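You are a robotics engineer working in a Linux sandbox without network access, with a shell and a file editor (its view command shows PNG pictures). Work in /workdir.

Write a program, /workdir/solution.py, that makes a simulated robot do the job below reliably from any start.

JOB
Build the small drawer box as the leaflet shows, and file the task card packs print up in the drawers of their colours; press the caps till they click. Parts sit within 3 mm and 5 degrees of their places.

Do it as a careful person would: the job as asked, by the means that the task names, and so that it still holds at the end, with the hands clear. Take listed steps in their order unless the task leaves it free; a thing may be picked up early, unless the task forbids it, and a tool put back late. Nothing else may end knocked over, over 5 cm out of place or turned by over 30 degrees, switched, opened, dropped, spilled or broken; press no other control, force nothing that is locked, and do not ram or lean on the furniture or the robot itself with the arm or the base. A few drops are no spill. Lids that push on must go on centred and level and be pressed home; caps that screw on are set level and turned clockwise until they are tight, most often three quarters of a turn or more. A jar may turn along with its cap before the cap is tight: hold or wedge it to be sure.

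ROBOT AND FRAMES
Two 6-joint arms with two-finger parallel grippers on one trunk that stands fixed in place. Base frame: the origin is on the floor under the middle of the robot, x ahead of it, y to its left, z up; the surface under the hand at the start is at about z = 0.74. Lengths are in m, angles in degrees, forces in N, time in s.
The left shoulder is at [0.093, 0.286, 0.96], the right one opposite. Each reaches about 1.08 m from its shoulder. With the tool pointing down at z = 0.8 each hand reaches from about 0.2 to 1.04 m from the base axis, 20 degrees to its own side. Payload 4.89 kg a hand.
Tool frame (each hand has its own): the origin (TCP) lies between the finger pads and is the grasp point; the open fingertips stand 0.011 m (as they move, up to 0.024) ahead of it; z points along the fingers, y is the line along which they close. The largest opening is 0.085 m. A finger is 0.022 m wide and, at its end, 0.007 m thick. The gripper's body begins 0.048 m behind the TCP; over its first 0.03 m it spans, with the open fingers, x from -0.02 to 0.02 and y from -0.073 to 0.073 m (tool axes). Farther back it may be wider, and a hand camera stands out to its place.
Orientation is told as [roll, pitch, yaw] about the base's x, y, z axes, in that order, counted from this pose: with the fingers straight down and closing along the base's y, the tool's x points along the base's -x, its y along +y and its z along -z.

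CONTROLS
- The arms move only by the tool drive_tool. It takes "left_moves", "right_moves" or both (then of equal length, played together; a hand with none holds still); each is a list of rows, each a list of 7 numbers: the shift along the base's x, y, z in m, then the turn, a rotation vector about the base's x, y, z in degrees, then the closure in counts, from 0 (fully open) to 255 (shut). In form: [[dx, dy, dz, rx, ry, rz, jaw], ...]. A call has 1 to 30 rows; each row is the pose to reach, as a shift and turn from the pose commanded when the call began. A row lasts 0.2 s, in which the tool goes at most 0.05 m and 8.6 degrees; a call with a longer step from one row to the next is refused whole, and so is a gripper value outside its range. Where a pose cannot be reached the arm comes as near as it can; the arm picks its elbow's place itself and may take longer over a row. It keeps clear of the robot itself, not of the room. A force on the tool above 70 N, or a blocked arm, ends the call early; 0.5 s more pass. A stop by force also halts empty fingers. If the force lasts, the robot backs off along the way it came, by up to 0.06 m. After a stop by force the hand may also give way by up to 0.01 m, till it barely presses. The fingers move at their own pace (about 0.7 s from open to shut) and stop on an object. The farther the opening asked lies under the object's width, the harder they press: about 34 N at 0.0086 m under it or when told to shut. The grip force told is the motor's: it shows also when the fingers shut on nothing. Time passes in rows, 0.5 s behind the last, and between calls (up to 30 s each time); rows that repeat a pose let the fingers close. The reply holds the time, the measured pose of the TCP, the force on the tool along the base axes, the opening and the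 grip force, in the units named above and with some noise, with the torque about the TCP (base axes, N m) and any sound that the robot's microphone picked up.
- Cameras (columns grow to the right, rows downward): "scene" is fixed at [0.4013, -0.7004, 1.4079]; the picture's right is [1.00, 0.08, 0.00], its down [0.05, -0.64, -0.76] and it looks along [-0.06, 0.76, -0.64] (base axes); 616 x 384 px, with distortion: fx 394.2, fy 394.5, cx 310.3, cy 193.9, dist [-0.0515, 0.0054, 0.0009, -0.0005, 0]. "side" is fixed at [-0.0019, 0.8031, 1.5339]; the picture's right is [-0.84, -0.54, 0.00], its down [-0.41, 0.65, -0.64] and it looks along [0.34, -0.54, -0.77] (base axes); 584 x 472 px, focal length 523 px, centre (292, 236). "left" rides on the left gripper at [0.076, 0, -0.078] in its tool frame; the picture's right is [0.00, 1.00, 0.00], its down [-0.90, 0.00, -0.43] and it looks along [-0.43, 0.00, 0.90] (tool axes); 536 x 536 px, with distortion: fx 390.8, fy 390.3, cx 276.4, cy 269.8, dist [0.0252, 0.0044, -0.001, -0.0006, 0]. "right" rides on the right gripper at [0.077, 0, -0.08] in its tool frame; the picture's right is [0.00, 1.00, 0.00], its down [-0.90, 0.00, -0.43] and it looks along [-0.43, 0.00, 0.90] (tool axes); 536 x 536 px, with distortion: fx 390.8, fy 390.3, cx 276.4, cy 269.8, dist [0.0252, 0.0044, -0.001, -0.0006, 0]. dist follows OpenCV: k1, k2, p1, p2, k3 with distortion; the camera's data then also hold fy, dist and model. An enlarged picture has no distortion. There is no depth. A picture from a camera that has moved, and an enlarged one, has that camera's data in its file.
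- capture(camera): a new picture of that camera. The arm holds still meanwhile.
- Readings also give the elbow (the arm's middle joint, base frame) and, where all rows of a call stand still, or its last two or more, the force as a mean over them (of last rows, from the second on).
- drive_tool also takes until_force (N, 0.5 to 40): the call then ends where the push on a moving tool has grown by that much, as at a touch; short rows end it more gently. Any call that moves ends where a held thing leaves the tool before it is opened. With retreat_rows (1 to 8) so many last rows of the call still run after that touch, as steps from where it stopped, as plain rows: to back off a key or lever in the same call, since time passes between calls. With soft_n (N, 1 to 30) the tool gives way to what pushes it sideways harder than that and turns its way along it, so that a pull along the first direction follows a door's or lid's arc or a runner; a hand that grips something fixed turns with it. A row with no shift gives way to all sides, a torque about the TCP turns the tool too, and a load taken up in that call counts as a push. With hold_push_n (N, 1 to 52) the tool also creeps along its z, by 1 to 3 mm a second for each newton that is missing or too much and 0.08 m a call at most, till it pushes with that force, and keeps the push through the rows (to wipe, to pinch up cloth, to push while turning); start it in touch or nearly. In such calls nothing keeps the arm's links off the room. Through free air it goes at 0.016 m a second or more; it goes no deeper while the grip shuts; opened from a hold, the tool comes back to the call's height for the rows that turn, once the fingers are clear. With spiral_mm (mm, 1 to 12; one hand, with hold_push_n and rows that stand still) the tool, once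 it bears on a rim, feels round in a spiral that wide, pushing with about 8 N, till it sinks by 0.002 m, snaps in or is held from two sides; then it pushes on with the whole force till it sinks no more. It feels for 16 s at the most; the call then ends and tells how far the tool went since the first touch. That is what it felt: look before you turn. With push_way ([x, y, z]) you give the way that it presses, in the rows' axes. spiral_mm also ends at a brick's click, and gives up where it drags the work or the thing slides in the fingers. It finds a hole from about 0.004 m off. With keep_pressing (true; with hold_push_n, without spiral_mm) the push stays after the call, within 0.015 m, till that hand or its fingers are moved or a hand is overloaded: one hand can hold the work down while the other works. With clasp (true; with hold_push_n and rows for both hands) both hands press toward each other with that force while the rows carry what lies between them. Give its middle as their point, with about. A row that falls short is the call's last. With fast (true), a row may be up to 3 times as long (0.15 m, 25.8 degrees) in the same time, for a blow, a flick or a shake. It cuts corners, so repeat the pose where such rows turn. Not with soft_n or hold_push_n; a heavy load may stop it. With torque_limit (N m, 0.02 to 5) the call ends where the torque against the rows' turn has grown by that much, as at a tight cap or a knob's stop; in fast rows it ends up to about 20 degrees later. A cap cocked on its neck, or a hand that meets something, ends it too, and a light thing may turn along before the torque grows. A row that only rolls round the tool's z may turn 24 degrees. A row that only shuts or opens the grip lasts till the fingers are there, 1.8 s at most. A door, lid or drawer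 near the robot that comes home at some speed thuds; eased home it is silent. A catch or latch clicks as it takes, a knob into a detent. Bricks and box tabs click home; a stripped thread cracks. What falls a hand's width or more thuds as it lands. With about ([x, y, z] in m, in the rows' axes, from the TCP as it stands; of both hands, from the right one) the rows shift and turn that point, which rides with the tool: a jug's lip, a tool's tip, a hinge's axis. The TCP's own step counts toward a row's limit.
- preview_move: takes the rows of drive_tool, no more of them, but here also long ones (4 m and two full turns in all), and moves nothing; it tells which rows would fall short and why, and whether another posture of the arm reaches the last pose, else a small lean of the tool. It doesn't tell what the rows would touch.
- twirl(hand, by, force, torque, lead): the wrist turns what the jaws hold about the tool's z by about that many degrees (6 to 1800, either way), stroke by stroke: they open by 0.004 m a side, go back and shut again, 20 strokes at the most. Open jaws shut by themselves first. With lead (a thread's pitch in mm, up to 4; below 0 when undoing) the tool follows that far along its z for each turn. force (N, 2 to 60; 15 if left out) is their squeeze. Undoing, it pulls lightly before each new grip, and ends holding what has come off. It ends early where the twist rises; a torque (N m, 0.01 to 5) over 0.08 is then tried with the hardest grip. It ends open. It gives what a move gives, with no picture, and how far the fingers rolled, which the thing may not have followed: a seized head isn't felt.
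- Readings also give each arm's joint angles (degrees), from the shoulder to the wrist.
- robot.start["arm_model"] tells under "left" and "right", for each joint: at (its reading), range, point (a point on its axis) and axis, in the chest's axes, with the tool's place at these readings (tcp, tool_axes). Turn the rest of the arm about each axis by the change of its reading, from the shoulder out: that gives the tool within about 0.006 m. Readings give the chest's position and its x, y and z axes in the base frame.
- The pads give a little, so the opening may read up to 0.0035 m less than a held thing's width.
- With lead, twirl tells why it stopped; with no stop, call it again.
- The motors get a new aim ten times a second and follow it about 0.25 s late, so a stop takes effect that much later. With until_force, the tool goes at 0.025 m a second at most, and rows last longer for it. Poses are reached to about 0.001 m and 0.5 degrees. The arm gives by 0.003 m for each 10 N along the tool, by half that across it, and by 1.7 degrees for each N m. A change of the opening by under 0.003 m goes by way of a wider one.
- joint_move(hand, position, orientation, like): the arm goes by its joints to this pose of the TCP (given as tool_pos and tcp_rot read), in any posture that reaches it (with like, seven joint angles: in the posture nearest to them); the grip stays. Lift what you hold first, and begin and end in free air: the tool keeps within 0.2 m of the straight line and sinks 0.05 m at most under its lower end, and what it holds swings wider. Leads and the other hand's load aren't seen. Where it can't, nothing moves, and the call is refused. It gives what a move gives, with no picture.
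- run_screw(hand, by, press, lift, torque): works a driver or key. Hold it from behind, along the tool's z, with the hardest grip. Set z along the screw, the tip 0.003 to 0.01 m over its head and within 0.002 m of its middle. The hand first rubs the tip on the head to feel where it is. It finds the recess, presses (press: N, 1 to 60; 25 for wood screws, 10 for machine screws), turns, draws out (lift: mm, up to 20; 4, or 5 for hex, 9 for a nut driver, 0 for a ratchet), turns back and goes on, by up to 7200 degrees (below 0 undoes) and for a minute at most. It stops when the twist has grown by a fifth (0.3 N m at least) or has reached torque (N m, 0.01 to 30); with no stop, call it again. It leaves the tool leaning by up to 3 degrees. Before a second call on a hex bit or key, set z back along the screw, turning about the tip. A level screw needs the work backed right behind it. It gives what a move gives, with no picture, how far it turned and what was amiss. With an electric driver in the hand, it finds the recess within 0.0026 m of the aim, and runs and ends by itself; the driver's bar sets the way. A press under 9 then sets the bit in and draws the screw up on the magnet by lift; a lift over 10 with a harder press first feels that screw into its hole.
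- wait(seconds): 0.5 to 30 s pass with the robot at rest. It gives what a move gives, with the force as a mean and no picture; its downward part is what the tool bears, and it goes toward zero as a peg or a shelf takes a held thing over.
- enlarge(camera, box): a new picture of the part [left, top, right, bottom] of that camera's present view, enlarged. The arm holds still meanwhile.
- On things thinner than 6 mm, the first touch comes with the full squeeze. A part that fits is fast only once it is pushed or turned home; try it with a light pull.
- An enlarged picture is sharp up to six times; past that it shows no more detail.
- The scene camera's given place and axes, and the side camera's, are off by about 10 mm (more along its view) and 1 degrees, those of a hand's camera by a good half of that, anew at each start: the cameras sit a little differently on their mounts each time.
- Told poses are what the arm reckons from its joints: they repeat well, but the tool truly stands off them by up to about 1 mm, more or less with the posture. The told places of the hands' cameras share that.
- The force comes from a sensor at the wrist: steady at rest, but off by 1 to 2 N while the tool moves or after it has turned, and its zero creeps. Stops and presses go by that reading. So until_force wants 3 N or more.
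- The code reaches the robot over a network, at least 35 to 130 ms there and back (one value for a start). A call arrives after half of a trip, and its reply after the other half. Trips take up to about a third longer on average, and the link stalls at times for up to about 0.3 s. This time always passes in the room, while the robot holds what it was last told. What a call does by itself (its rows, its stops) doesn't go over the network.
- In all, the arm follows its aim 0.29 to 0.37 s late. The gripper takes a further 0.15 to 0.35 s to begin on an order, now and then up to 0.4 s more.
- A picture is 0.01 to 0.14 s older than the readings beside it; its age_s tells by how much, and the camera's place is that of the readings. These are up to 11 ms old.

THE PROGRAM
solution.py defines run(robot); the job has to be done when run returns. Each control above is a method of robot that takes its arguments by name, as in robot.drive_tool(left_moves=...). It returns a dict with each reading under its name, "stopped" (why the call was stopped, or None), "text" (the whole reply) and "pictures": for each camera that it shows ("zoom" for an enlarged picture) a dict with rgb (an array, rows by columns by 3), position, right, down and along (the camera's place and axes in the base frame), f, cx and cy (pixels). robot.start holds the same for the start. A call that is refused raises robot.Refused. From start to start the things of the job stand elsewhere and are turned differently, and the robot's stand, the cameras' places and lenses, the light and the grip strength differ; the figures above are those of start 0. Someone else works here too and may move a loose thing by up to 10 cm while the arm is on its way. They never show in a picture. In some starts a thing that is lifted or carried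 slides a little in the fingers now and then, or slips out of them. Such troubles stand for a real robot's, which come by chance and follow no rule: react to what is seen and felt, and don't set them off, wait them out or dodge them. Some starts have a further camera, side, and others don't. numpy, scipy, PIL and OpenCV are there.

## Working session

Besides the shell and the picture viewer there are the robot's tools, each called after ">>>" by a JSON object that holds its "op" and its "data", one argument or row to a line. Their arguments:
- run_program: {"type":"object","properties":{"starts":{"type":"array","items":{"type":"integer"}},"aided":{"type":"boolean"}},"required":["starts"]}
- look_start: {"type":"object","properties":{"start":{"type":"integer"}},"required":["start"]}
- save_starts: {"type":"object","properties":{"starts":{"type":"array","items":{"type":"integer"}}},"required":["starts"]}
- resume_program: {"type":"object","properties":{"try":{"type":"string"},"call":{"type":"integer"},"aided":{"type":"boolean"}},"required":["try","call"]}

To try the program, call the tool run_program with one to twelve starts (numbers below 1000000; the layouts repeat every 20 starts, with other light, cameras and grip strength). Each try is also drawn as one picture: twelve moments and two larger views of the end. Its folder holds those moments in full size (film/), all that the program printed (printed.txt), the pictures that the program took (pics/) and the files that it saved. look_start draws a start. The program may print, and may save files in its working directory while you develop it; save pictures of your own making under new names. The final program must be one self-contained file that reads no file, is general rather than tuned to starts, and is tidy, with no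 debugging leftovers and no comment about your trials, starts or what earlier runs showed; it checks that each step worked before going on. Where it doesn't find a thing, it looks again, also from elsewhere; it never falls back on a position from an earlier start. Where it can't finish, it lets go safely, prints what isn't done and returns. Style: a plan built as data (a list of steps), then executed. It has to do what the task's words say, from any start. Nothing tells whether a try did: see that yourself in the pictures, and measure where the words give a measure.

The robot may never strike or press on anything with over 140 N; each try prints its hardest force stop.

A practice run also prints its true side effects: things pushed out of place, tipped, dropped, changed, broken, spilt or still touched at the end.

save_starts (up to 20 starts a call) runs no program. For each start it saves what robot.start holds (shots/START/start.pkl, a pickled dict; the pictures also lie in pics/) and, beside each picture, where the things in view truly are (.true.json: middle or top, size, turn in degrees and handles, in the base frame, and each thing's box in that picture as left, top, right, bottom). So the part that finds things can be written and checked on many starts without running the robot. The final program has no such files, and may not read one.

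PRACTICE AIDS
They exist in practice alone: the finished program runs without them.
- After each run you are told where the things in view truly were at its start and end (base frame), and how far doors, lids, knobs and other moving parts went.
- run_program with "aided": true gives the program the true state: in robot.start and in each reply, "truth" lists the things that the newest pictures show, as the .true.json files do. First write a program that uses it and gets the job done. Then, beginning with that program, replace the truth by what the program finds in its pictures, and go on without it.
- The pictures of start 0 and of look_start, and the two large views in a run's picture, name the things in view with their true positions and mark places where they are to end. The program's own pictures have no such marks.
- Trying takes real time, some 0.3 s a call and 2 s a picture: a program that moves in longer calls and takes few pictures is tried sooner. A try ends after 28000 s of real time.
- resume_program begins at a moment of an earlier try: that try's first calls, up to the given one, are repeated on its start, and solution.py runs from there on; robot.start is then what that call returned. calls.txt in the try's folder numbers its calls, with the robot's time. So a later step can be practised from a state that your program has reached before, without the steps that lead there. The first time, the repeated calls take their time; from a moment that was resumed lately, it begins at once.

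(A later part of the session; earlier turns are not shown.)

>>> {"op": "run_program", "data": {
  "starts": [570,571,572,573,574,575,576,577,578,579],
  "aided": true
}}

```text
start 570: the program ran to its end; ended at 1345 s after 817 calls; force stops 0; side effects: none; picture: runs/050_start570/film.png
truly, at the start (base frame, m): drawer box frame middle [0.52, 0.072, 0.818], turned -81.0 degrees; side panel middle [0.585, -0.074, 0.81], turned -90.0 degrees; side panel middle [0.585, -0.154, 0.81], turned -90.0 degrees; back panel middle [0.585, -0.112, 0.81], turned -90.0 degrees; green card drawer middle [0.516, 0.28, 0.76], turned -90.0 degrees; green task card pack middle [0.356, -0.172, 0.755], turned -118.0 degrees; green task card pack middle [0.326, -0.057, 0.755], turned 111.0 degrees; yellow card drawer middle [0.342, 0.482, 0.76], turned -114.0 degrees; yellow task card pack middle [0.516, -0.23, 0.755], turned 167.0 degrees; yellow task card pack middle [0.47, -0.309, 0.755], turned -88.0 degrees; pink card drawer middle [0.535, 0.491, 0.76], turned -175.0 degrees; pink task card pack middle [0.382, -0.25, 0.755], turned 74.0 degrees; pink task card pack middle [0.47, -0.081, 0.755], turned -88.0 degrees; blue card drawer middle [0.367, 0.267, 0.76], turned -15.0 degrees; blue task card pack middle [0.355, 0.046, 0.749], turned -26.0 degrees; blue task card pack middle [0.435, -0.405, 0.749], turned -57.0 degrees
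truly, at the end (base frame, m): drawer box frame middle [0.577, 0.093, 0.818], turned -90.0 degrees; side panel middle [0.577, 0.038, 0.816], turned 90.0 degrees; side panel middle [0.577, 0.147, 0.816], turned -90.0 degrees; back panel middle [0.624, 0.092, 0.816], turned 0.0 degrees; green card drawer middle [0.568, 0.092, 0.766], turned -90.0 degrees; green task card pack middle [0.575, 0.067, 0.765], turned -90.0 degrees; green task card pack middle [0.577, 0.117, 0.765], turned -89.0 degrees; yellow card drawer middle [0.569, 0.093, 0.799], turned -90.0 degrees; yellow task card pack middle [0.577, 0.067, 0.798], turned -91.0 degrees; yellow task card pack middle [0.575, 0.119, 0.798], turned -89.0 degrees; pink card drawer middle [0.569, 0.093, 0.832], turned -90.0 degrees; pink task card pack middle [0.576, 0.067, 0.831], turned -91.0 degrees; pink task card pack middle [0.576, 0.118, 0.831], turned -89.0 degrees; blue card drawer middle [0.568, 0.092, 0.865], turned -90.0 degrees; blue task card pack middle [0.577, 0.118, 0.864], turned -90.0 degrees; blue task card pack middle [0.576, 0.067, 0.864], turned -90.0 degrees
While trying to slide in the left side panel: the side panel does not go in.
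The box is built and the packs are filed.

start 571: the program ran to its end; ended at 1697 s after 1328 calls; force stops 0; side effects: none; picture: runs/050_start571/film.png
truly, at the start (base frame, m): drawer box frame middle [0.474, 0.054, 0.818], turned -90.0 degrees; side panel middle [0.485, -0.124, 0.81], turned -90.0 degrees; side panel middle [0.485, -0.204, 0.81], turned -90.0 degrees; back panel middle [0.485, -0.162, 0.81], turned -90.0 degrees; green card drawer middle [0.267, 0.051, 0.754], turned -139.0 degrees; green task card pack middle [0.275, -0.325, 0.755], turned -39.0 degrees; green task card pack middle [0.37, -0.207, 0.755], turned -88.0 degrees; yellow card drawer middle [0.291, 0.38, 0.76], turned -90.0 degrees; yellow task card pack middle [0.222, -0.094, 0.755], turned -157.0 degrees; yellow task card pack middle [0.434, -0.374, 0.755], turned 172.0 degrees; pink card drawer middle [0.416, 0.38, 0.76], turned -90.0 degrees; pink task card pack middle [0.287, -0.472, 0.749], turned 129.0 degrees; pink task card pack middle [0.374, -0.108, 0.755], turned 140.0 degrees; blue card drawer middle [0.341, 0.223, 0.76], turned -144.0 degrees; blue task card pack middle [0.237, -0.222, 0.755], turned 83.0 degrees; blue task card pack middle [0.379, -0.289, 0.755], turned 90.0 degrees
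truly, at the end (base frame, m): drawer box frame middle [0.454, 0.024, 0.818], turned -90.0 degrees; side panel middle [0.454, -0.031, 0.816], turned 90.0 degrees; side panel middle [0.455, 0.078, 0.816], turned -90.0 degrees; back panel middle [0.502, 0.024, 0.816], turned 0.0 degrees; green card drawer middle [0.447, 0.024, 0.766], turned -91.0 degrees; green task card pack middle [0.455, 0.049, 0.765], turned -90.0 degrees; green task card pack middle [0.455, -0.001, 0.765], turned -92.0 degrees; yellow card drawer middle [0.447, 0.024, 0.799], turned -90.0 degrees; yellow task card pack middle [0.454, 0.049, 0.798], turned -90.0 degrees; yellow task card pack middle [0.454, -0.001, 0.798], turned -91.0 degrees; pink card drawer middle [0.447, 0.024, 0.832], turned -91.0 degrees; pink task card pack middle [0.455, 0.05, 0.831], turned -91.0 degrees; pink task card pack middle [0.455, -0.002, 0.831], turned -91.0 degrees; blue card drawer middle [0.446, 0.024, 0.865], turned -90.0 degrees; blue task card pack middle [0.456, 0.049, 0.864], turned -89.0 degrees; blue task card pack middle [0.455, -0.001, 0.864], turned -90.0 degrees
While trying to slide in the right side panel: the side panel does not go in.
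While trying to start the yellow drawer on its runners: the yellow drawer is not where it was seen.
While trying to file yellow pack 2: the yellow pack is out of reach.
The box is built and the packs are filed.

start 572: the program ran to its end; ended at 1556 s after 882 calls; force stops 0; side effects: none; picture: runs/050_start572/film.png
truly, at the start (base frame, m): drawer box frame middle [0.471, 0.066, 0.818], turned -176.0 degrees; side panel middle [0.485, -0.124, 0.81], turned -90.0 degrees; side panel middle [0.485, -0.204, 0.81], turned -90.0 degrees; back panel middle [0.485, -0.162, 0.81], turned -90.0 degrees; green card drawer middle [0.273, 0.082, 0.754], turned -12.0 degrees; green task card pack middle [0.247, -0.473, 0.749], turned 69.0 degrees; green task card pack middle [0.324, -0.192, 0.755], turned -28.0 degrees; yellow card drawer middle [0.265, 0.43, 0.76], turned -73.0 degrees; yellow task card pack middle [0.337, -0.278, 0.755], turned -94.0 degrees; yellow task card pack middle [0.364, -0.464, 0.749], turned -78.0 degrees; pink card drawer middle [0.45, 0.392, 0.76], turned -94.0 degrees; pink task card pack middle [0.299, -0.378, 0.755], turned 102.0 degrees; pink task card pack middle [0.339, -0.067, 0.752], turned 98.0 degrees; blue card drawer middle [0.291, 0.23, 0.76], turned -90.0 degrees; blue task card pack middle [0.239, -0.288, 0.755], turned -94.0 degrees; blue task card pack middle [0.25, -0.037, 0.749], turned 0.0 degrees
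truly, at the end (base frame, m): drawer box frame middle [0.469, 0.026, 0.818], turned -90.0 degrees; side panel middle [0.469, 0.081, 0.816], turned -90.0 degrees; side panel middle [0.469, -0.028, 0.816], turned 90.0 degrees; back panel middle [0.516, 0.027, 0.816], turned 0.0 degrees; green card drawer middle [0.461, 0.026, 0.766], turned -90.0 degrees; green task card pack middle [0.47, 0.052, 0.765], turned -90.0 degrees; green task card pack middle [0.47, 0.001, 0.765], turned -91.0 degrees; yellow card drawer middle [0.461, 0.026, 0.799], turned -91.0 degrees; yellow task card pack middle [0.468, 0.001, 0.798], turned -91.0 degrees; yellow task card pack middle [0.468, 0.051, 0.798], turned -90.0 degrees; pink card drawer middle [0.461, 0.027, 0.832], turned -91.0 degrees; pink task card pack middle [0.468, 0.001, 0.831], turned -91.0 degrees; pink task card pack middle [0.468, 0.051, 0.831], turned -90.0 degrees; blue card drawer middle [0.461, 0.027, 0.865], turned -90.0 degrees; blue task card pack middle [0.469, 0.001, 0.864], turned -91.0 degrees; blue task card pack middle [0.471, 0.053, 0.864], turned -90.0 degrees
The box is built and the packs are filed.

start 573: the program ran to its end; ended at 1629 s after 901 calls; force stops 0; side effects: none; picture: runs/050_start573/film.png
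truly, at the start (base frame, m): drawer box frame middle [0.528, 0.155, 0.818], turned -96.0 degrees; side panel middle [0.535, -0.024, 0.81], turned -90.0 degrees; side panel middle [0.535, -0.104, 0.81], turned -90.0 degrees; back panel middle [0.535, -0.062, 0.81], turned -90.0 degrees; green card drawer middle [0.483, 0.328, 0.76], turned -89.0 degrees; green task card pack middle [0.423, 0.027, 0.752], turned 93.0 degrees; green task card pack middle [0.281, -0.314, 0.753], turned 98.0 degrees; yellow card drawer middle [0.307, 0.552, 0.76], turned -34.0 degrees; yellow task card pack middle [0.332, 0.022, 0.753], turned -75.0 degrees; yellow task card pack middle [0.303, -0.097, 0.755], turned 132.0 degrees; pink card drawer middle [0.625, 0.415, 0.758], turned -87.0 degrees; pink task card pack middle [0.309, -0.228, 0.755], turned 90.0 degrees; pink task card pack middle [0.396, 0.126, 0.749], turned 27.0 degrees; blue card drawer middle [0.341, 0.347, 0.76], turned -17.0 degrees; blue task card pack middle [0.485, -0.381, 0.749], turned -106.0 degrees; blue task card pack middle [0.42, -0.183, 0.755], turned -88.0 degrees
truly, at the end (base frame, m): drawer box frame middle [0.486, 0.145, 0.818], turned -90.0 degrees; side panel middle [0.487, 0.199, 0.816], turned -90.0 degrees; side panel middle [0.487, 0.091, 0.816], turned 90.0 degrees; back panel middle [0.534, 0.145, 0.816], turned 0.0 degrees; green card drawer middle [0.479, 0.145, 0.766], turned -90.0 degrees; green task card pack middle [0.486, 0.12, 0.765], turned -91.0 degrees; green task card pack middle [0.488, 0.17, 0.765], turned -90.0 degrees; yellow card drawer middle [0.478, 0.145, 0.799], turned -90.0 degrees; yellow task card pack middle [0.485, 0.12, 0.798], turned -91.0 degrees;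 pink card drawer middle [0.479, 0.145, 0.832], turned -90.0 degrees; pink task card pack middle [0.486, 0.17, 0.831], turned -89.0 degrees; pink task card pack middle [0.486, 0.12, 0.831], turned -91.0 degrees; blue card drawer middle [0.479, 0.145, 0.865], turned -90.0 degrees; blue task card pack middle [0.488, 0.119, 0.864], turned -89.0 degrees; box top middle [0.487, 0.145, 0.896], turned -90.0 degrees; corner cap middle [0.529, 0.086, 0.894], turned -109.0 degrees
While trying to file pink pack 1: something slipped out of the left hand.
While trying to file pink pack 1: something slipped out of the left hand.
While trying to start the blue drawer on its runners: something slipped out of the left hand.
The box is built and the packs are filed.

start 574: the program ran to its end; ended at 1419 s after 800 calls; force stops 0; side effects: none; picture: runs/050_start574/film.png
truly, at the start (base frame, m): drawer box frame middle [0.508, -0.006, 0.818], turned -77.0 degrees; side panel middle [0.532, -0.155, 0.81], turned -88.0 degrees; side panel middle [0.535, -0.235, 0.81], turned -88.0 degrees; back panel middle [0.533, -0.193, 0.81], turned -88.0 degrees; green card drawer middle [0.469, 0.191, 0.76], turned 101.0 degrees; green task card pack middle [0.439, -0.515, 0.749], turned 2.0 degrees; green task card pack middle [0.368, -0.008, 0.749], turned 147.0 degrees; yellow card drawer middle [0.291, 0.328, 0.76], turned 89.0 degrees; yellow task card pack middle [0.439, -0.267, 0.755], turned 138.0 degrees; yellow task card pack middle [0.312, -0.281, 0.755], turned 64.0 degrees; pink card drawer middle [0.466, 0.33, 0.76], turned -90.0 degrees; pink task card pack middle [0.351, -0.501, 0.749], turned 107.0 degrees; pink task card pack middle [0.319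, -0.102, 0.752], turned -103.0 degrees; blue card drawer middle [0.341, 0.18, 0.76], turned -90.0 degrees; blue task card pack middle [0.287, -0.398, 0.755], turned -173.0 degrees; blue task card pack middle [0.39, -0.379, 0.755], turned -37.0 degrees
truly, at the end (base frame, m): drawer box frame middle [0.487, 0.004, 0.818], turned -90.0 degrees; side panel middle [0.488, 0.058, 0.816], turned -90.0 degrees; side panel middle [0.488, -0.051, 0.816], turned 90.0 degrees; back panel middle [0.535, 0.004, 0.816], turned 0.0 degrees; green card drawer middle [0.479, 0.004, 0.766], turned -90.0 degrees; green task card pack middle [0.487, -0.022, 0.765], turned -90.0 degrees; green task card pack middle [0.488, 0.029, 0.765], turned -89.0 degrees; yellow card drawer middle [0.479, 0.003, 0.799], turned -89.0 degrees; yellow task card pack middle [0.488, -0.022, 0.798], turned -90.0 degrees; yellow task card pack middle [0.486, 0.028, 0.798], turned -89.0 degrees; pink card drawer middle [0.478, 0.004, 0.832], turned -90.0 degrees; pink task card pack middle [0.485, 0.029, 0.831], turned -89.0 degrees; blue card drawer middle [0.478, 0.004, 0.865], turned -90.0 degrees; blue task card pack middle [0.487, 0.029, 0.864], turned -89.0 degrees; box top middle [0.487, 0.004, 0.896], turned -90.0 degrees; corner cap middle [0.53, -0.055, 0.894], turned 104.0 degrees
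The box is built and the packs are filed.

start 575: the program ran to its end; ended at 1491 s after 885 calls; force stops 0; side effects: none; picture: runs/050_start575/film.png
truly, at the start (base frame, m): drawer box frame middle [0.463, 0.024, 0.818], turned -177.0 degrees; side panel middle [0.535, -0.124, 0.81], turned -90.0 degrees; side panel middle [0.535, -0.204, 0.81], turned -90.0 degrees; back panel middle [0.535, -0.162, 0.81], turned -90.0 degrees; green card drawer middle [0.487, 0.181, 0.76], turned 12.0 degrees; green task card pack middle [0.341, -0.269, 0.755], turned 101.0 degrees; green task card pack middle [0.42, -0.207, 0.755], turned -88.0 degrees; yellow card drawer middle [0.306, 0.353, 0.76], turned -93.0 degrees; yellow task card pack middle [0.277, -0.177, 0.755], turned -90.0 degrees; yellow task card pack middle [0.339, -0.473, 0.749], turned -56.0 degrees; pink card drawer middle [0.466, 0.38, 0.76], turned -90.0 degrees; pink task card pack middle [0.306, -0.072, 0.753], turned 116.0 degrees; pink task card pack middle [0.539, -0.408, 0.753], turned 93.0 degrees; blue card drawer middle [0.342, 0.23, 0.76], turned -90.0 degrees; blue task card pack middle [0.298, 0.018, 0.749], turned -149.0 degrees; blue task card pack middle [0.507, -0.269, 0.755], turned 169.0 degrees
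truly, at the end (base frame, m): drawer box frame middle [0.516, 0.013, 0.818], turned -90.0 degrees; side panel middle [0.516, -0.041, 0.816], turned 90.0 degrees; side panel middle [0.516, 0.068, 0.816], turned -90.0 degrees; back panel middle [0.563, 0.013, 0.816], turned 0.0 degrees; green card drawer middle [0.508, 0.013, 0.766], turned -90.0 degrees; green task card pack middle [0.516, 0.038, 0.765], turned -90.0 degrees; green task card pack middle [0.516, -0.012, 0.765], turned -90.0 degrees; yellow card drawer middle [0.508, 0.013, 0.799], turned -90.0 degrees; yellow task card pack middle [0.515, -0.012, 0.798], turned -91.0 degrees; yellow task card pack middle [0.515, 0.039, 0.798], turned -89.0 degrees; pink card drawer middle [0.508, 0.013, 0.832], turned -90.0 degrees; pink task card pack middle [0.516, 0.038, 0.831], turned -89.0 degrees; pink task card pack middle [0.516, -0.012, 0.831], turned -90.0 degrees; blue card drawer middle [0.507, 0.012, 0.865], turned -90.0 degrees; blue task card pack middle [0.515, 0.037, 0.864], turned -89.0 degrees; blue task card pack middle [0.517, -0.012, 0.864], turned -90.0 degrees
While trying to start the green drawer on its runners: something slipped out of the left hand.
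While trying to file pink pack 1: the pink pack is not where it was seen.
Not done: press cap 4 till it clicks.

start 576: the program ran to its end; ended at 1504 s after 870 calls; force stops 0; side effects: none; picture: runs/050_start576/film.png
truly, at the start (base frame, m): drawer box frame middle [0.512, 0.069, 0.818], turned 81.0 degrees; side panel middle [0.535, -0.074, 0.81], turned -90.0 degrees; side panel middle [0.535, -0.154, 0.81], turned -90.0 degrees; back panel middle [0.535, -0.112, 0.81], turned -90.0 degrees; green card drawer middle [0.457, 0.267, 0.76], turned 20.0 degrees; green task card pack middle [0.258, -0.234, 0.752], turned -5.0 degrees; green task card pack middle [0.327, -0.036, 0.754], turned 9.0 degrees; yellow card drawer middle [0.341, 0.43, 0.76], turned -90.0 degrees; yellow task card pack middle [0.304, -0.139, 0.755], turned -87.0 degrees; yellow task card pack middle [0.42, -0.309, 0.755], turned -88.0 degrees; pink card drawer middle [0.651, 0.47, 0.757], turned -155.0 degrees; pink task card pack middle [0.264, -0.36, 0.753], turned 155.0 degrees; pink task card pack middle [0.399, -0.229, 0.755], turned 82.0 degrees; blue card drawer middle [0.297, 0.289, 0.76], turned -68.0 degrees; blue task card pack middle [0.409, -0.427, 0.749], turned -161.0 degrees; blue task card pack middle [0.3, 0.058, 0.749], turned -56.0 degrees
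truly, at the end (base frame, m): drawer box frame middle [0.532, 0.1, 0.818], turned -91.0 degrees; side panel middle [0.533, 0.154, 0.816], turned -91.0 degrees; side panel middle [0.531, 0.045, 0.816], turned 89.0 degrees; back panel middle [0.58, 0.099, 0.816], turned -1.0 degrees; green card drawer middle [0.524, 0.099, 0.766], turned -91.0 degrees; green task card pack middle [0.533, 0.125, 0.765], turned -91.0 degrees; green task card pack middle [0.532, 0.073, 0.765], turned -91.0 degrees; yellow card drawer middle [0.524, 0.1, 0.799], turned -91.0 degrees; yellow task card pack middle [0.532, 0.126, 0.798], turned -90.0 degrees; yellow task card pack middle [0.531, 0.076, 0.798], turned -92.0 degrees; pink card drawer middle [0.524, 0.1, 0.832], turned -91.0 degrees; pink task card pack middle [0.531, 0.126, 0.831], turned -89.0 degrees; pink task card pack middle [0.53, 0.075, 0.831], turned -91.0 degrees; blue card drawer middle [0.523, 0.1, 0.865], turned -91.0 degrees; blue task card pack middle [0.532, 0.075, 0.864], turned -92.0 degrees; blue task card pack middle [0.531, 0.126, 0.864], turned -92.0 degrees
While trying to slide in the right side panel: the side panel does not go in.
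While trying to file green pack 2: something slipped out of the right hand.
The box is built and the packs are filed.

start 577: the program ran to its end; ended at 1521 s after 899 calls; force stops 0; side effects: none; picture: runs/050_start577/film.png
truly, at the start (base frame, m): drawer box frame middle [0.514, 0.05, 0.818], turned -87.0 degrees; side panel middle [0.535, -0.074, 0.81], turned -90.0 degrees; side panel middle [0.535, -0.154, 0.81], turned -90.0 degrees; back panel middle [0.535, -0.112, 0.81], turned -90.0 degrees; green card drawer middle [0.482, 0.277, 0.76], turned -89.0 degrees; green task card pack middle [0.286, -0.25, 0.755], turned 173.0 degrees; green task card pack middle [0.42, -0.157, 0.755], turned -88.0 degrees; yellow card drawer middle [0.319, 0.371, 0.76], turned 9.0 degrees; yellow task card pack middle [0.3, 0.013, 0.749], turned -61.0 degrees; yellow task card pack middle [0.42, -0.309, 0.755], turned -88.0 degrees; pink card drawer middle [0.479, 0.427, 0.76], turned -89.0 degrees; pink task card pack middle [0.409, -0.419, 0.749], turned 29.0 degrees; pink task card pack middle [0.278, -0.159, 0.755], turned 114.0 degrees; blue card drawer middle [0.346, 0.204, 0.76], turned 113.0 degrees; blue task card pack middle [0.318, -0.354, 0.754], turned 28.0 degrees; blue task card pack middle [0.377, -0.245, 0.755], turned -106.0 degrees
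truly, at the end (base frame, m): drawer box frame middle [0.458, 0.073, 0.818], turned -90.0 degrees; side panel middle [0.458, 0.018, 0.816], turned 90.0 degrees; side panel middle [0.459, 0.127, 0.816], turned -90.0 degrees; back panel middle [0.506, 0.072, 0.816], turned 0.0 degrees; green card drawer middle [0.451, 0.073, 0.766], turned -90.0 degrees; green task card pack middle [0.46, 0.098, 0.765], turned -89.0 degrees; green task card pack middle [0.459, 0.047, 0.765], turned -91.0 degrees; yellow card drawer middle [0.451, 0.073, 0.799], turned -90.0 degrees; yellow task card pack middle [0.46, 0.098, 0.798], turned -90.0 degrees; yellow task card pack middle [0.459, 0.047, 0.798], turned -92.0 degrees; pink card drawer middle [0.451, 0.073, 0.832], turned -90.0 degrees; pink task card pack middle [0.459, 0.098, 0.831], turned -89.0 degrees; pink task card pack middle [0.46, 0.048, 0.831], turned -92.0 degrees; blue card drawer middle [0.451, 0.073, 0.865], turned -90.0 degrees; blue task card pack middle [0.462, 0.098, 0.864], turned -90.0 degrees; blue task card pack middle [0.462, 0.048, 0.864], turned -89.0 degrees
While trying to start the green drawer on its runners: something slipped out of the left hand.
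While trying to file green pack 1: the green pack is not where it was seen.
While trying to file blue pack 1: something slipped out of the right hand.
While trying to set cap 3 on its pin: the cap is out of reach.
While trying to set cap 3 on its pin: the cap is out of reach.
The box is built and the packs are filed.

start 578: the program ran to its end; ended at 1514 s after 886 calls; force stops 0; side effects: none; picture: runs/050_start578/film.png
truly, at the start (base frame, m): drawer box frame middle [0.583, 0.2, 0.818], turned -81.0 degrees; side panel middle [0.635, 0.026, 0.81], turned -90.0 degrees; side panel middle [0.635, -0.054, 0.81], turned -90.0 degrees; back panel middle [0.635, -0.012, 0.81], turned -90.0 degrees; green card drawer middle [0.793, 0.498, 0.754], turned -177.0 degrees; green task card pack middle [0.465, -0.15, 0.755], turned 36.0 degrees; green task card pack middle [0.41, 0.18, 0.749], turned -51.0 degrees; yellow card drawer middle [0.4, 0.521, 0.76], turned -54.0 degrees; yellow task card pack middle [0.373, 0.041, 0.755], turned -10.0 degrees; yellow task card pack middle [0.509, -0.268, 0.753], turned -178.0 degrees; pink card drawer middle [0.566, 0.53, 0.76], turned -90.0 degrees; pink task card pack middle [0.433, -0.334, 0.749], turned -170.0 degrees; pink task card pack middle [0.542, 0.074, 0.753], turned -94.0 degrees; blue card drawer middle [0.397, 0.312, 0.76], turned -104.0 degrees; blue task card pack middle [0.513, -0.022, 0.755], turned 106.0 degrees; blue task card pack middle [0.554, -0.108, 0.755], turned -94.0 degrees
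truly, at the end (base frame, m): drawer box frame middle [0.639, 0.19, 0.818], turned -90.0 degrees; side panel middle [0.639, 0.244, 0.816], turned -90.0 degrees; side panel middle [0.64, 0.135, 0.816], turned 90.0 degrees; back panel middle [0.687, 0.19, 0.816], turned -180.0 degrees; green card drawer middle [0.63, 0.19, 0.766], turned -90.0 degrees; green task card pack middle [0.637, 0.216, 0.765], turned -90.0 degrees; green task card pack middle [0.64, 0.166, 0.765], turned -90.0 degrees; yellow card drawer middle [0.631, 0.19, 0.799], turned -90.0 degrees; yellow task card pack middle [0.638, 0.215, 0.798], turned -89.0 degrees; yellow task card pack middle [0.638, 0.165, 0.798], turned -90.0 degrees; pink card drawer middle [0.631, 0.19, 0.832], turned -90.0 degrees; pink task card pack middle [0.639, 0.165, 0.831], turned -91.0 degrees; pink task card pack middle [0.638, 0.216, 0.831], turned -88.0 degrees; blue card drawer middle [0.631, 0.189, 0.865], turned -90.0 degrees; blue task card pack middle [0.64, 0.215, 0.864], turned -89.0 degrees; blue task card pack middle [0.64, 0.163, 0.864], turned -89.0 degrees
While trying to find the parts: a cap is not to be seen.
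While trying to start the pink drawer on its runners: the pink drawer is not where it was seen.
While trying to file pink pack 2: something slipped out of the left hand.
The box is built and the packs are filed.

start 579: the program ran to its end; ended at 1294 s after 779 calls; force stops 0; side effects: none; picture: runs/050_start579/film.png
truly, at the start (base frame, m): drawer box frame middle [0.549, -0.034, 0.818], turned -97.0 degrees; side panel middle [0.535, -0.174, 0.81], turned -90.0 degrees; side panel middle [0.535, -0.254, 0.81], turned -90.0 degrees; back panel middle [0.535, -0.212, 0.81], turned -90.0 degrees; green card drawer middle [0.455, 0.16, 0.76], turned -171.0 degrees; green task card pack middle [0.589, -0.324, 0.755], turned -5.0 degrees; green task card pack middle [0.266, -0.179, 0.753], turned -180.0 degrees; yellow card drawer middle [0.334, 0.363, 0.76], turned -80.0 degrees; yellow task card pack middle [0.382, -0.078, 0.749], turned -44.0 degrees; yellow task card pack middle [0.426, -0.472, 0.752], turned 73.0 degrees; pink card drawer middle [0.466, 0.33, 0.76], turned -90.0 degrees; pink task card pack middle [0.303, -0.416, 0.755], turned 56.0 degrees; pink task card pack middle [0.301, 0.033, 0.749], turned -40.0 degrees; blue card drawer middle [0.311, 0.174, 0.76], turned 166.0 degrees; blue task card pack middle [0.509, -0.318, 0.755], turned -127.0 degrees; blue task card pack middle [0.298, -0.284, 0.755], turned 127.0 degrees
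truly, at the end (base frame, m): drawer box frame middle [0.512, -0.034, 0.818], turned -90.0 degrees; side panel middle [0.512, -0.089, 0.816], turned 89.0 degrees; side panel middle [0.513, 0.02, 0.816], turned -90.0 degrees; back panel middle [0.559, -0.035, 0.816], turned 0.0 degrees; green card drawer middle [0.504, -0.035, 0.766], turned -90.0 degrees; green task card pack middle [0.513, -0.06, 0.765], turned -91.0 degrees; green task card pack middle [0.511, -0.01, 0.765], turned -89.0 degrees; yellow card drawer middle [0.504, -0.035, 0.799], turned -90.0 degrees; yellow task card pack middle [0.511, -0.061, 0.798], turned -90.0 degrees; yellow task card pack middle [0.511, -0.009, 0.798], turned -90.0 degrees; pink card drawer middle [0.504, -0.034, 0.832], turned -90.0 degrees; pink task card pack middle [0.512, -0.008, 0.831], turned -90.0 degrees; pink task card pack middle [0.51, -0.059, 0.831], turned -91.0 degrees; blue card drawer middle [0.503, -0.035, 0.865], turned -90.0 degrees; blue task card pack middle [0.512, -0.061, 0.864], turned -90.0 degrees; blue task card pack middle [0.512, -0.01, 0.864], turned -90.0 degrees
While trying to stand the frame with its front to the robot: the frame does not lie where it was put.
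The box is built and the packs are filed.
```

```bash
cd /workdir; awk '/^STEP set cap 3/,0' runs/050_start575/log.txt | grep -av " route \|agree" | cut -c1-210 | head -90
```

```text
STEP set cap 3 on its pin t=1924 cpu=143 call=801
  fit555 close_look id cap s=0.97 n=111 d=[ 0.   0.2  0.3 -0.2 -0.4 -0. ] at [602.6 374.4 740.3] tilt 0
    #806 approach l [614.5 377.1 832.5] F[ 0.4 -0.4  3.1] g31.6    
    #807 approach l [615.  377.8 789.7] F[-0.2  0.   0.1] g31.6 {'until_force': 10}   
    #808 approach l [615.3 377.6 767.7] F[0.5 0.3 0. ] g31.6 {'until_force': 8}   
  fit570 stays cap v[171] s=0.92 n=101 d=[ 0.3  0.4 -0.2 -0.  -0.6  1.2] at [603.1 374.5 739.8]
    #810 take l [615.3 377.6 767.7] F[0.3 0.  0.1] g15.9    
    #811 lift l [614.8 377.7 797.8] F[ 0.1  0.3 -0.8] g15.9    
  fit571 measure cap v[172] s=0.99 n=67 d=[-0.9 -1.3 -0.2  0.7 -0.5  0.1] at [482.4 -50.6 908.8]
  fit572 measure cap v[172] s=0.99 n=66 d=[-0.8 -1.3  2.1  0.5 -0.3  0.1] at [482.4 -50.7 908.1]
  fit573 measure cap v[172] s=0.96 n=64 d=[-0.8 -1.3  4.6  0.2 -0.2  0.1] at [482.4 -50.7 907.6]
  fit574 measure cap v[172] s=0.96 n=64 d=[-0.7 -1.3  7.  -0.  -0.   0.1] at [482.4 -50.8 907. ]
  fit575 measure cap v[172] s=0.92 n=60 d=[-0.6 -1.3  9.2 -0.4  0.1  0. ] at [482.4 -50.9 906.2]
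  fit576 measure cap v[172] s=0.44 n=31 d=[ 0.2 -0.7 -0.9  2.8 -2.   0. ] at [483.  -51.6 893.1]
  fit577 measure cap v[172] s=0.46 n=31 d=[ 0.4 -0.7  0.3  2.2 -1.8  0.1] at [483.  -51.8 891.3]
  fit578 aim frame v[173] s=0.95 n=19 d=[ 0.3  0.3 -0.1  0.1 -0.1  0.1] at [515.9  13.  739.7]
    #817 feel_in l [485.9 -53.2 937.7] F[-0.1 -0.3 -0.7] g15.6 {'until_force': 10}   
    #818 feel_in l [486.1 -53.2 930.1] F[0.  0.3 0.5] g15.6 {'until_force': 8}   
    #819 feel_in l [486.7 -52.5 926.3] F[0.  0.1 0. ] g15.6 {'until_force': 8}   
    #820 feel_in l [485.5 -52.9 919. ] F[ 0.4 -0.3  0. ] g15.6 {'until_force': 5}   
    #821 set_cap l [485.9 -53.  914.8] F[0.3 0.  0.8] g15.6 {'until_force': 14} stopped in row 12 (left hand): the force on the tool changed by as much as was asked; the  {'heard': 'snap'} 
    #822 release l [485.9 -53.  914.8] F[-0.2  0.1 -0.2] g29.6    
    #823 rise l [485.6 -52.7 979.6] F[-0.4  0.1 -0.2] g29.6    
    #824 rise l [485.6 -52.8 979.7] F[-0.2  0.  -0.2] g85.3    
  fit579 check_seated cap v[174] s=0.86 n=94 d=[ 0.  -0.2 -0.1 -0.2 -0.1 -0. ] at [473.1 -45.6 887.6]
  SEAT set cap 3 on its pin [ 58.8 -42.7 147.9  -0.2  -0.1  -0. ]
STEP set cap 4 on its pin t=1978 cpu=145 call=825
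  fit580 close_look id cap s=0.95 n=80 d=[ 0.6 -0.1  0.3  0.   0.1 -0. ] at [314.6 468.  748. ] tilt 90
    #830 approach l [313.5 487.7 832. ] F[-3.3  2.6  3.6] g27.6    
    #831 approach l [313.3 488.4 789.8] F[-0.2 -0.2  0. ] g27.6 {'until_force': 10}   
    #832 approach l [313.7 489.5 766.5] F[0.3 0.  0.1] g27.6 {'until_force': 8}   
  fit595 stays cap v[176] s=0.90 n=78 d=[-0.  -0.1  0.4  0.3 -0.2 -0.2] at [314.4 468.4 747.4]
    #834 take l [313.7 489.6 766.7] F[0.3 0.2 0.5] g15.6    
  RESCUE cap tilt 90 -> 0 tool 30 -> 60 gap 16
    #835 lift l [313.6 489.5 796.1] F[ 0.2 -0.1 -0.5] g15.6    
  fit596 measure cap v[177] s=0.96 n=48 d=[-1.7 -0.   0.7 -0.2  3.3 -0. ] at [480.6  67.6 928.8]
  fit597 measure cap v[177] s=0.96 n=43 d=[ 1.  -0.2  3.1 -0.2  0.3  0. ] at [478.4  69.1 928.3]
  fit598 measure cap v[177] s=0.42 n=20 d=[-0.4 -0.5 -1.  -0.6  0.1  0.1] at [479.8  68.6 921.1]
  fit599 measure cap v[177] s=0.36 n=28 d=[ 0.3 -0.2  1.8 -0.3 -0.1  0. ] at [479.   68.7 921. ]
  fit600 measure cap v[177] s=0.66 n=27 d=[ 0.5  0.1 -3.1 -0.  -0.6 -0. ] at [478.6  68.5 913. ]
  fit601 measure cap v[177] s=0.75 n=30 d=[-0.7  0.3  0.6  0.1  1.8 -0.1] at [479.6  67.7 913.7]
  fit602 measure cap v[177] s=0.70 n=28 d=[ 2.5  0.2  3.1  0.2 -1.9 -0. ] at [476.9  69.4 913.2]
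  fit603 aim frame v[178] s=0.97 n=174 d=[ 0.1 -0.3 -0.1  0.1 -0.  -0.2] at [515.4  13.1 739.6]
    #842 feel_in l [457.6  81.1 930.2] F[-0.2 -0.2  0.2] g15.6 {'until_force': 10}   
    #843 feel_in l [457.2  80.6 924. ] F[ 0.3 -0.1 -0.4] g15.6 {'until_force': 8}   
    #844 feel_in l [458.2  80.  918.8] F[-0.4  0.   0.1] g15.6 {'until_force': 8}   
    #845 feel_in l [457.4  81.2 912.2] F[-0.3 -0.1  0.2] g15.6 {'until_force': 5}   
    #846 set_cap l [456.6  81.  908.1] F[ 0.6 -0.5  1.1] g15.6 {'until_force': 14} stopped in row 12 (left hand): the force on the tool changed by as much as was asked; the   
    #847 release l [457.4  80.5 908.1] F[ 0.3  0.4 -0.2] g29.6   {'heard': 'snap'} 
    #848 rise l [457.2  81.  972.5] F[-0.1  0.4 -0.5] g29.6    
    #849 rise l [457.2  81.  972.6] F[ 0.   0.2 -0.6] g85.3    
  fit604 check_seated cap v[179] s=1.00 n=77 d=[ 0.1 -0.1 -1.  -0.1  0.1 -0. ] at [472.8  72.1 886.7]
  SEAT set cap 4 on its pin [ -58.8  -42.6  147.     0.1    0.2 -120. ]
STEP press cap 4 till it clicks t=2047 cpu=147 call=850
  fit605 press_cap cap v[180] s=0.99 n=75 d=[0.1 0.1 0.9 0.1 0.  0. ] at [472.7  72.  887.5]
    #855 press_cap l [472.6  72.  997.1] F[ 2.4 -2.5  3.1] g0.0    
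    #856 press_cap l [472.6  71.8 932.4] F[ 2.6 -2.3  3.4] g0.0    
    #857 press_cap l [473.2  71.9 925.2] F[-0.7 -0.2  1.4] g0.0 {'until_force': 15} stopped in row 16 (left hand): the force on the tool changed by as much as was asked; the   
    #858 press_cap l [473.1  72.1 925.2] F[-0.3  0.6  1.4] g0.0 {'until_force': 22} stopped in row 12 (left hand): the force on the tool changed by as much as was asked; the   
    #859 press_cap l [472.9  72.2 925.2] F[-0.1 -0.1  3.4] g0.0 {'until_force': 30} stopped in row 15 (left hand): the force on the tool changed by as much as was asked; the   
    #860 rise l [471.9  72.4 989.3] F[0.5 0.  0.1] g0.0    
    #861 rise l [471.8  72.4 989.4] F[ 0.1 -0.1  0. ] g85.3    
  SEAT press cap 4 till it clicks [ -58.8  -42.7  147.9    0.1    0.1 -120. ]
STEP press cap 4 till it clicks t=2085 cpu=147 call=861
  fit606 press_cap cap v[181] s=1.00 n=77 d=[ 0.1  0.3  0.   0.1 -0.   0. ] at [472.5  71.8 887.5]
    #866 press_cap l [472.5  72.  997.9] F[0.5 0.1 0.3] g0.0    
    #867 press_cap l [472.5  72.1 932.7] F[0.1 0.  0.4] g0.0    
    #868 press_cap l [472.8  71.9 925.3] F[0.  0.3 1.6] g0.0 {'until_force': 15} stopped in row 16 (left hand): the force on the tool changed by as much as was asked; the   
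    #869 press_cap l [472.9  71.7 925.3] F[ 1.2 -0.3  1.5] g0.0 {'until_force': 22} stopped in row 12 (left hand): the force on the tool changed by as much as was asked; the   
    #870 press_cap l [473.   71.9 925.3] F[-0.6  0.6  2.9] g0.0 {'until_force': 30} stopped in row 16 (left hand): the force on the tool changed by as much as was asked; the   
    #871 rise l [473.1  72.4 989.8] F[-0.3 -0.3 -0.4] g0.0    
    #872 rise l [473.1  72.3 989.7] F[-0.2  0.  -0.6] g84.8    
  SEAT press cap 4 till it clicks [ -58.6  -42.9  147.9    0.2    0.  -120. ]
STEP press cap 4 till it clicks t=2121 cpu=148 call=872
  fit607 press_cap cap v[182] s=0.99 n=76 d=[ 0.  -0.2  0.2  0.   0.   0. ] at [472.6  72.  887.7]
    #877 press_cap l [472.3  71.5 997.1] F[ 0.3  0.  -0.6] g0.0    
    #878 press_cap l [472.8  72.7 933.2] F[ 0.2 -0.3  0. ] g0.0    
    #879 press_cap l [472.9  72.2 925.2] F[0.3 0.2 1.2] g0.0 {'until_force': 15} stopped in row 16 (left hand): the force on the tool changed by as much as was asked; the   
    #880 press_cap l [473.1  72.  925.2] F[ 0.2 -0.6  1.9] g0.0 {'until_force': 22} stopped in row 12 (left hand): the force on the tool changed by as much as was asked; the   
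    #881 press_cap l [472.8  71.8 925.2] F[-0.1  0.1  2.2] g0.0 {'until_force': 30} stopped in row 15 (left hand): the force on the tool changed by as much as was asked; the   
    #882 rise l [472.7  71.8 989.6] F[-0.2  0.1 -1.1] g0.0    
    #883 rise l [472.8  71.7 989.9] F[-0.1 -0.2 -1.1] g84.8    
  SEAT press cap 4 till it clicks [ -58.8  -42.8  148.     0.2    0.  -120. ]
STEP take the hands away t=2164 cpu=148 call=883
END t=2171 cpu=148 pics=183 {'preview_move': (185, 127), 'drive_tool': (517, 1509), 'capture': (80, 101), 'enlarge': (103, 117)}
```

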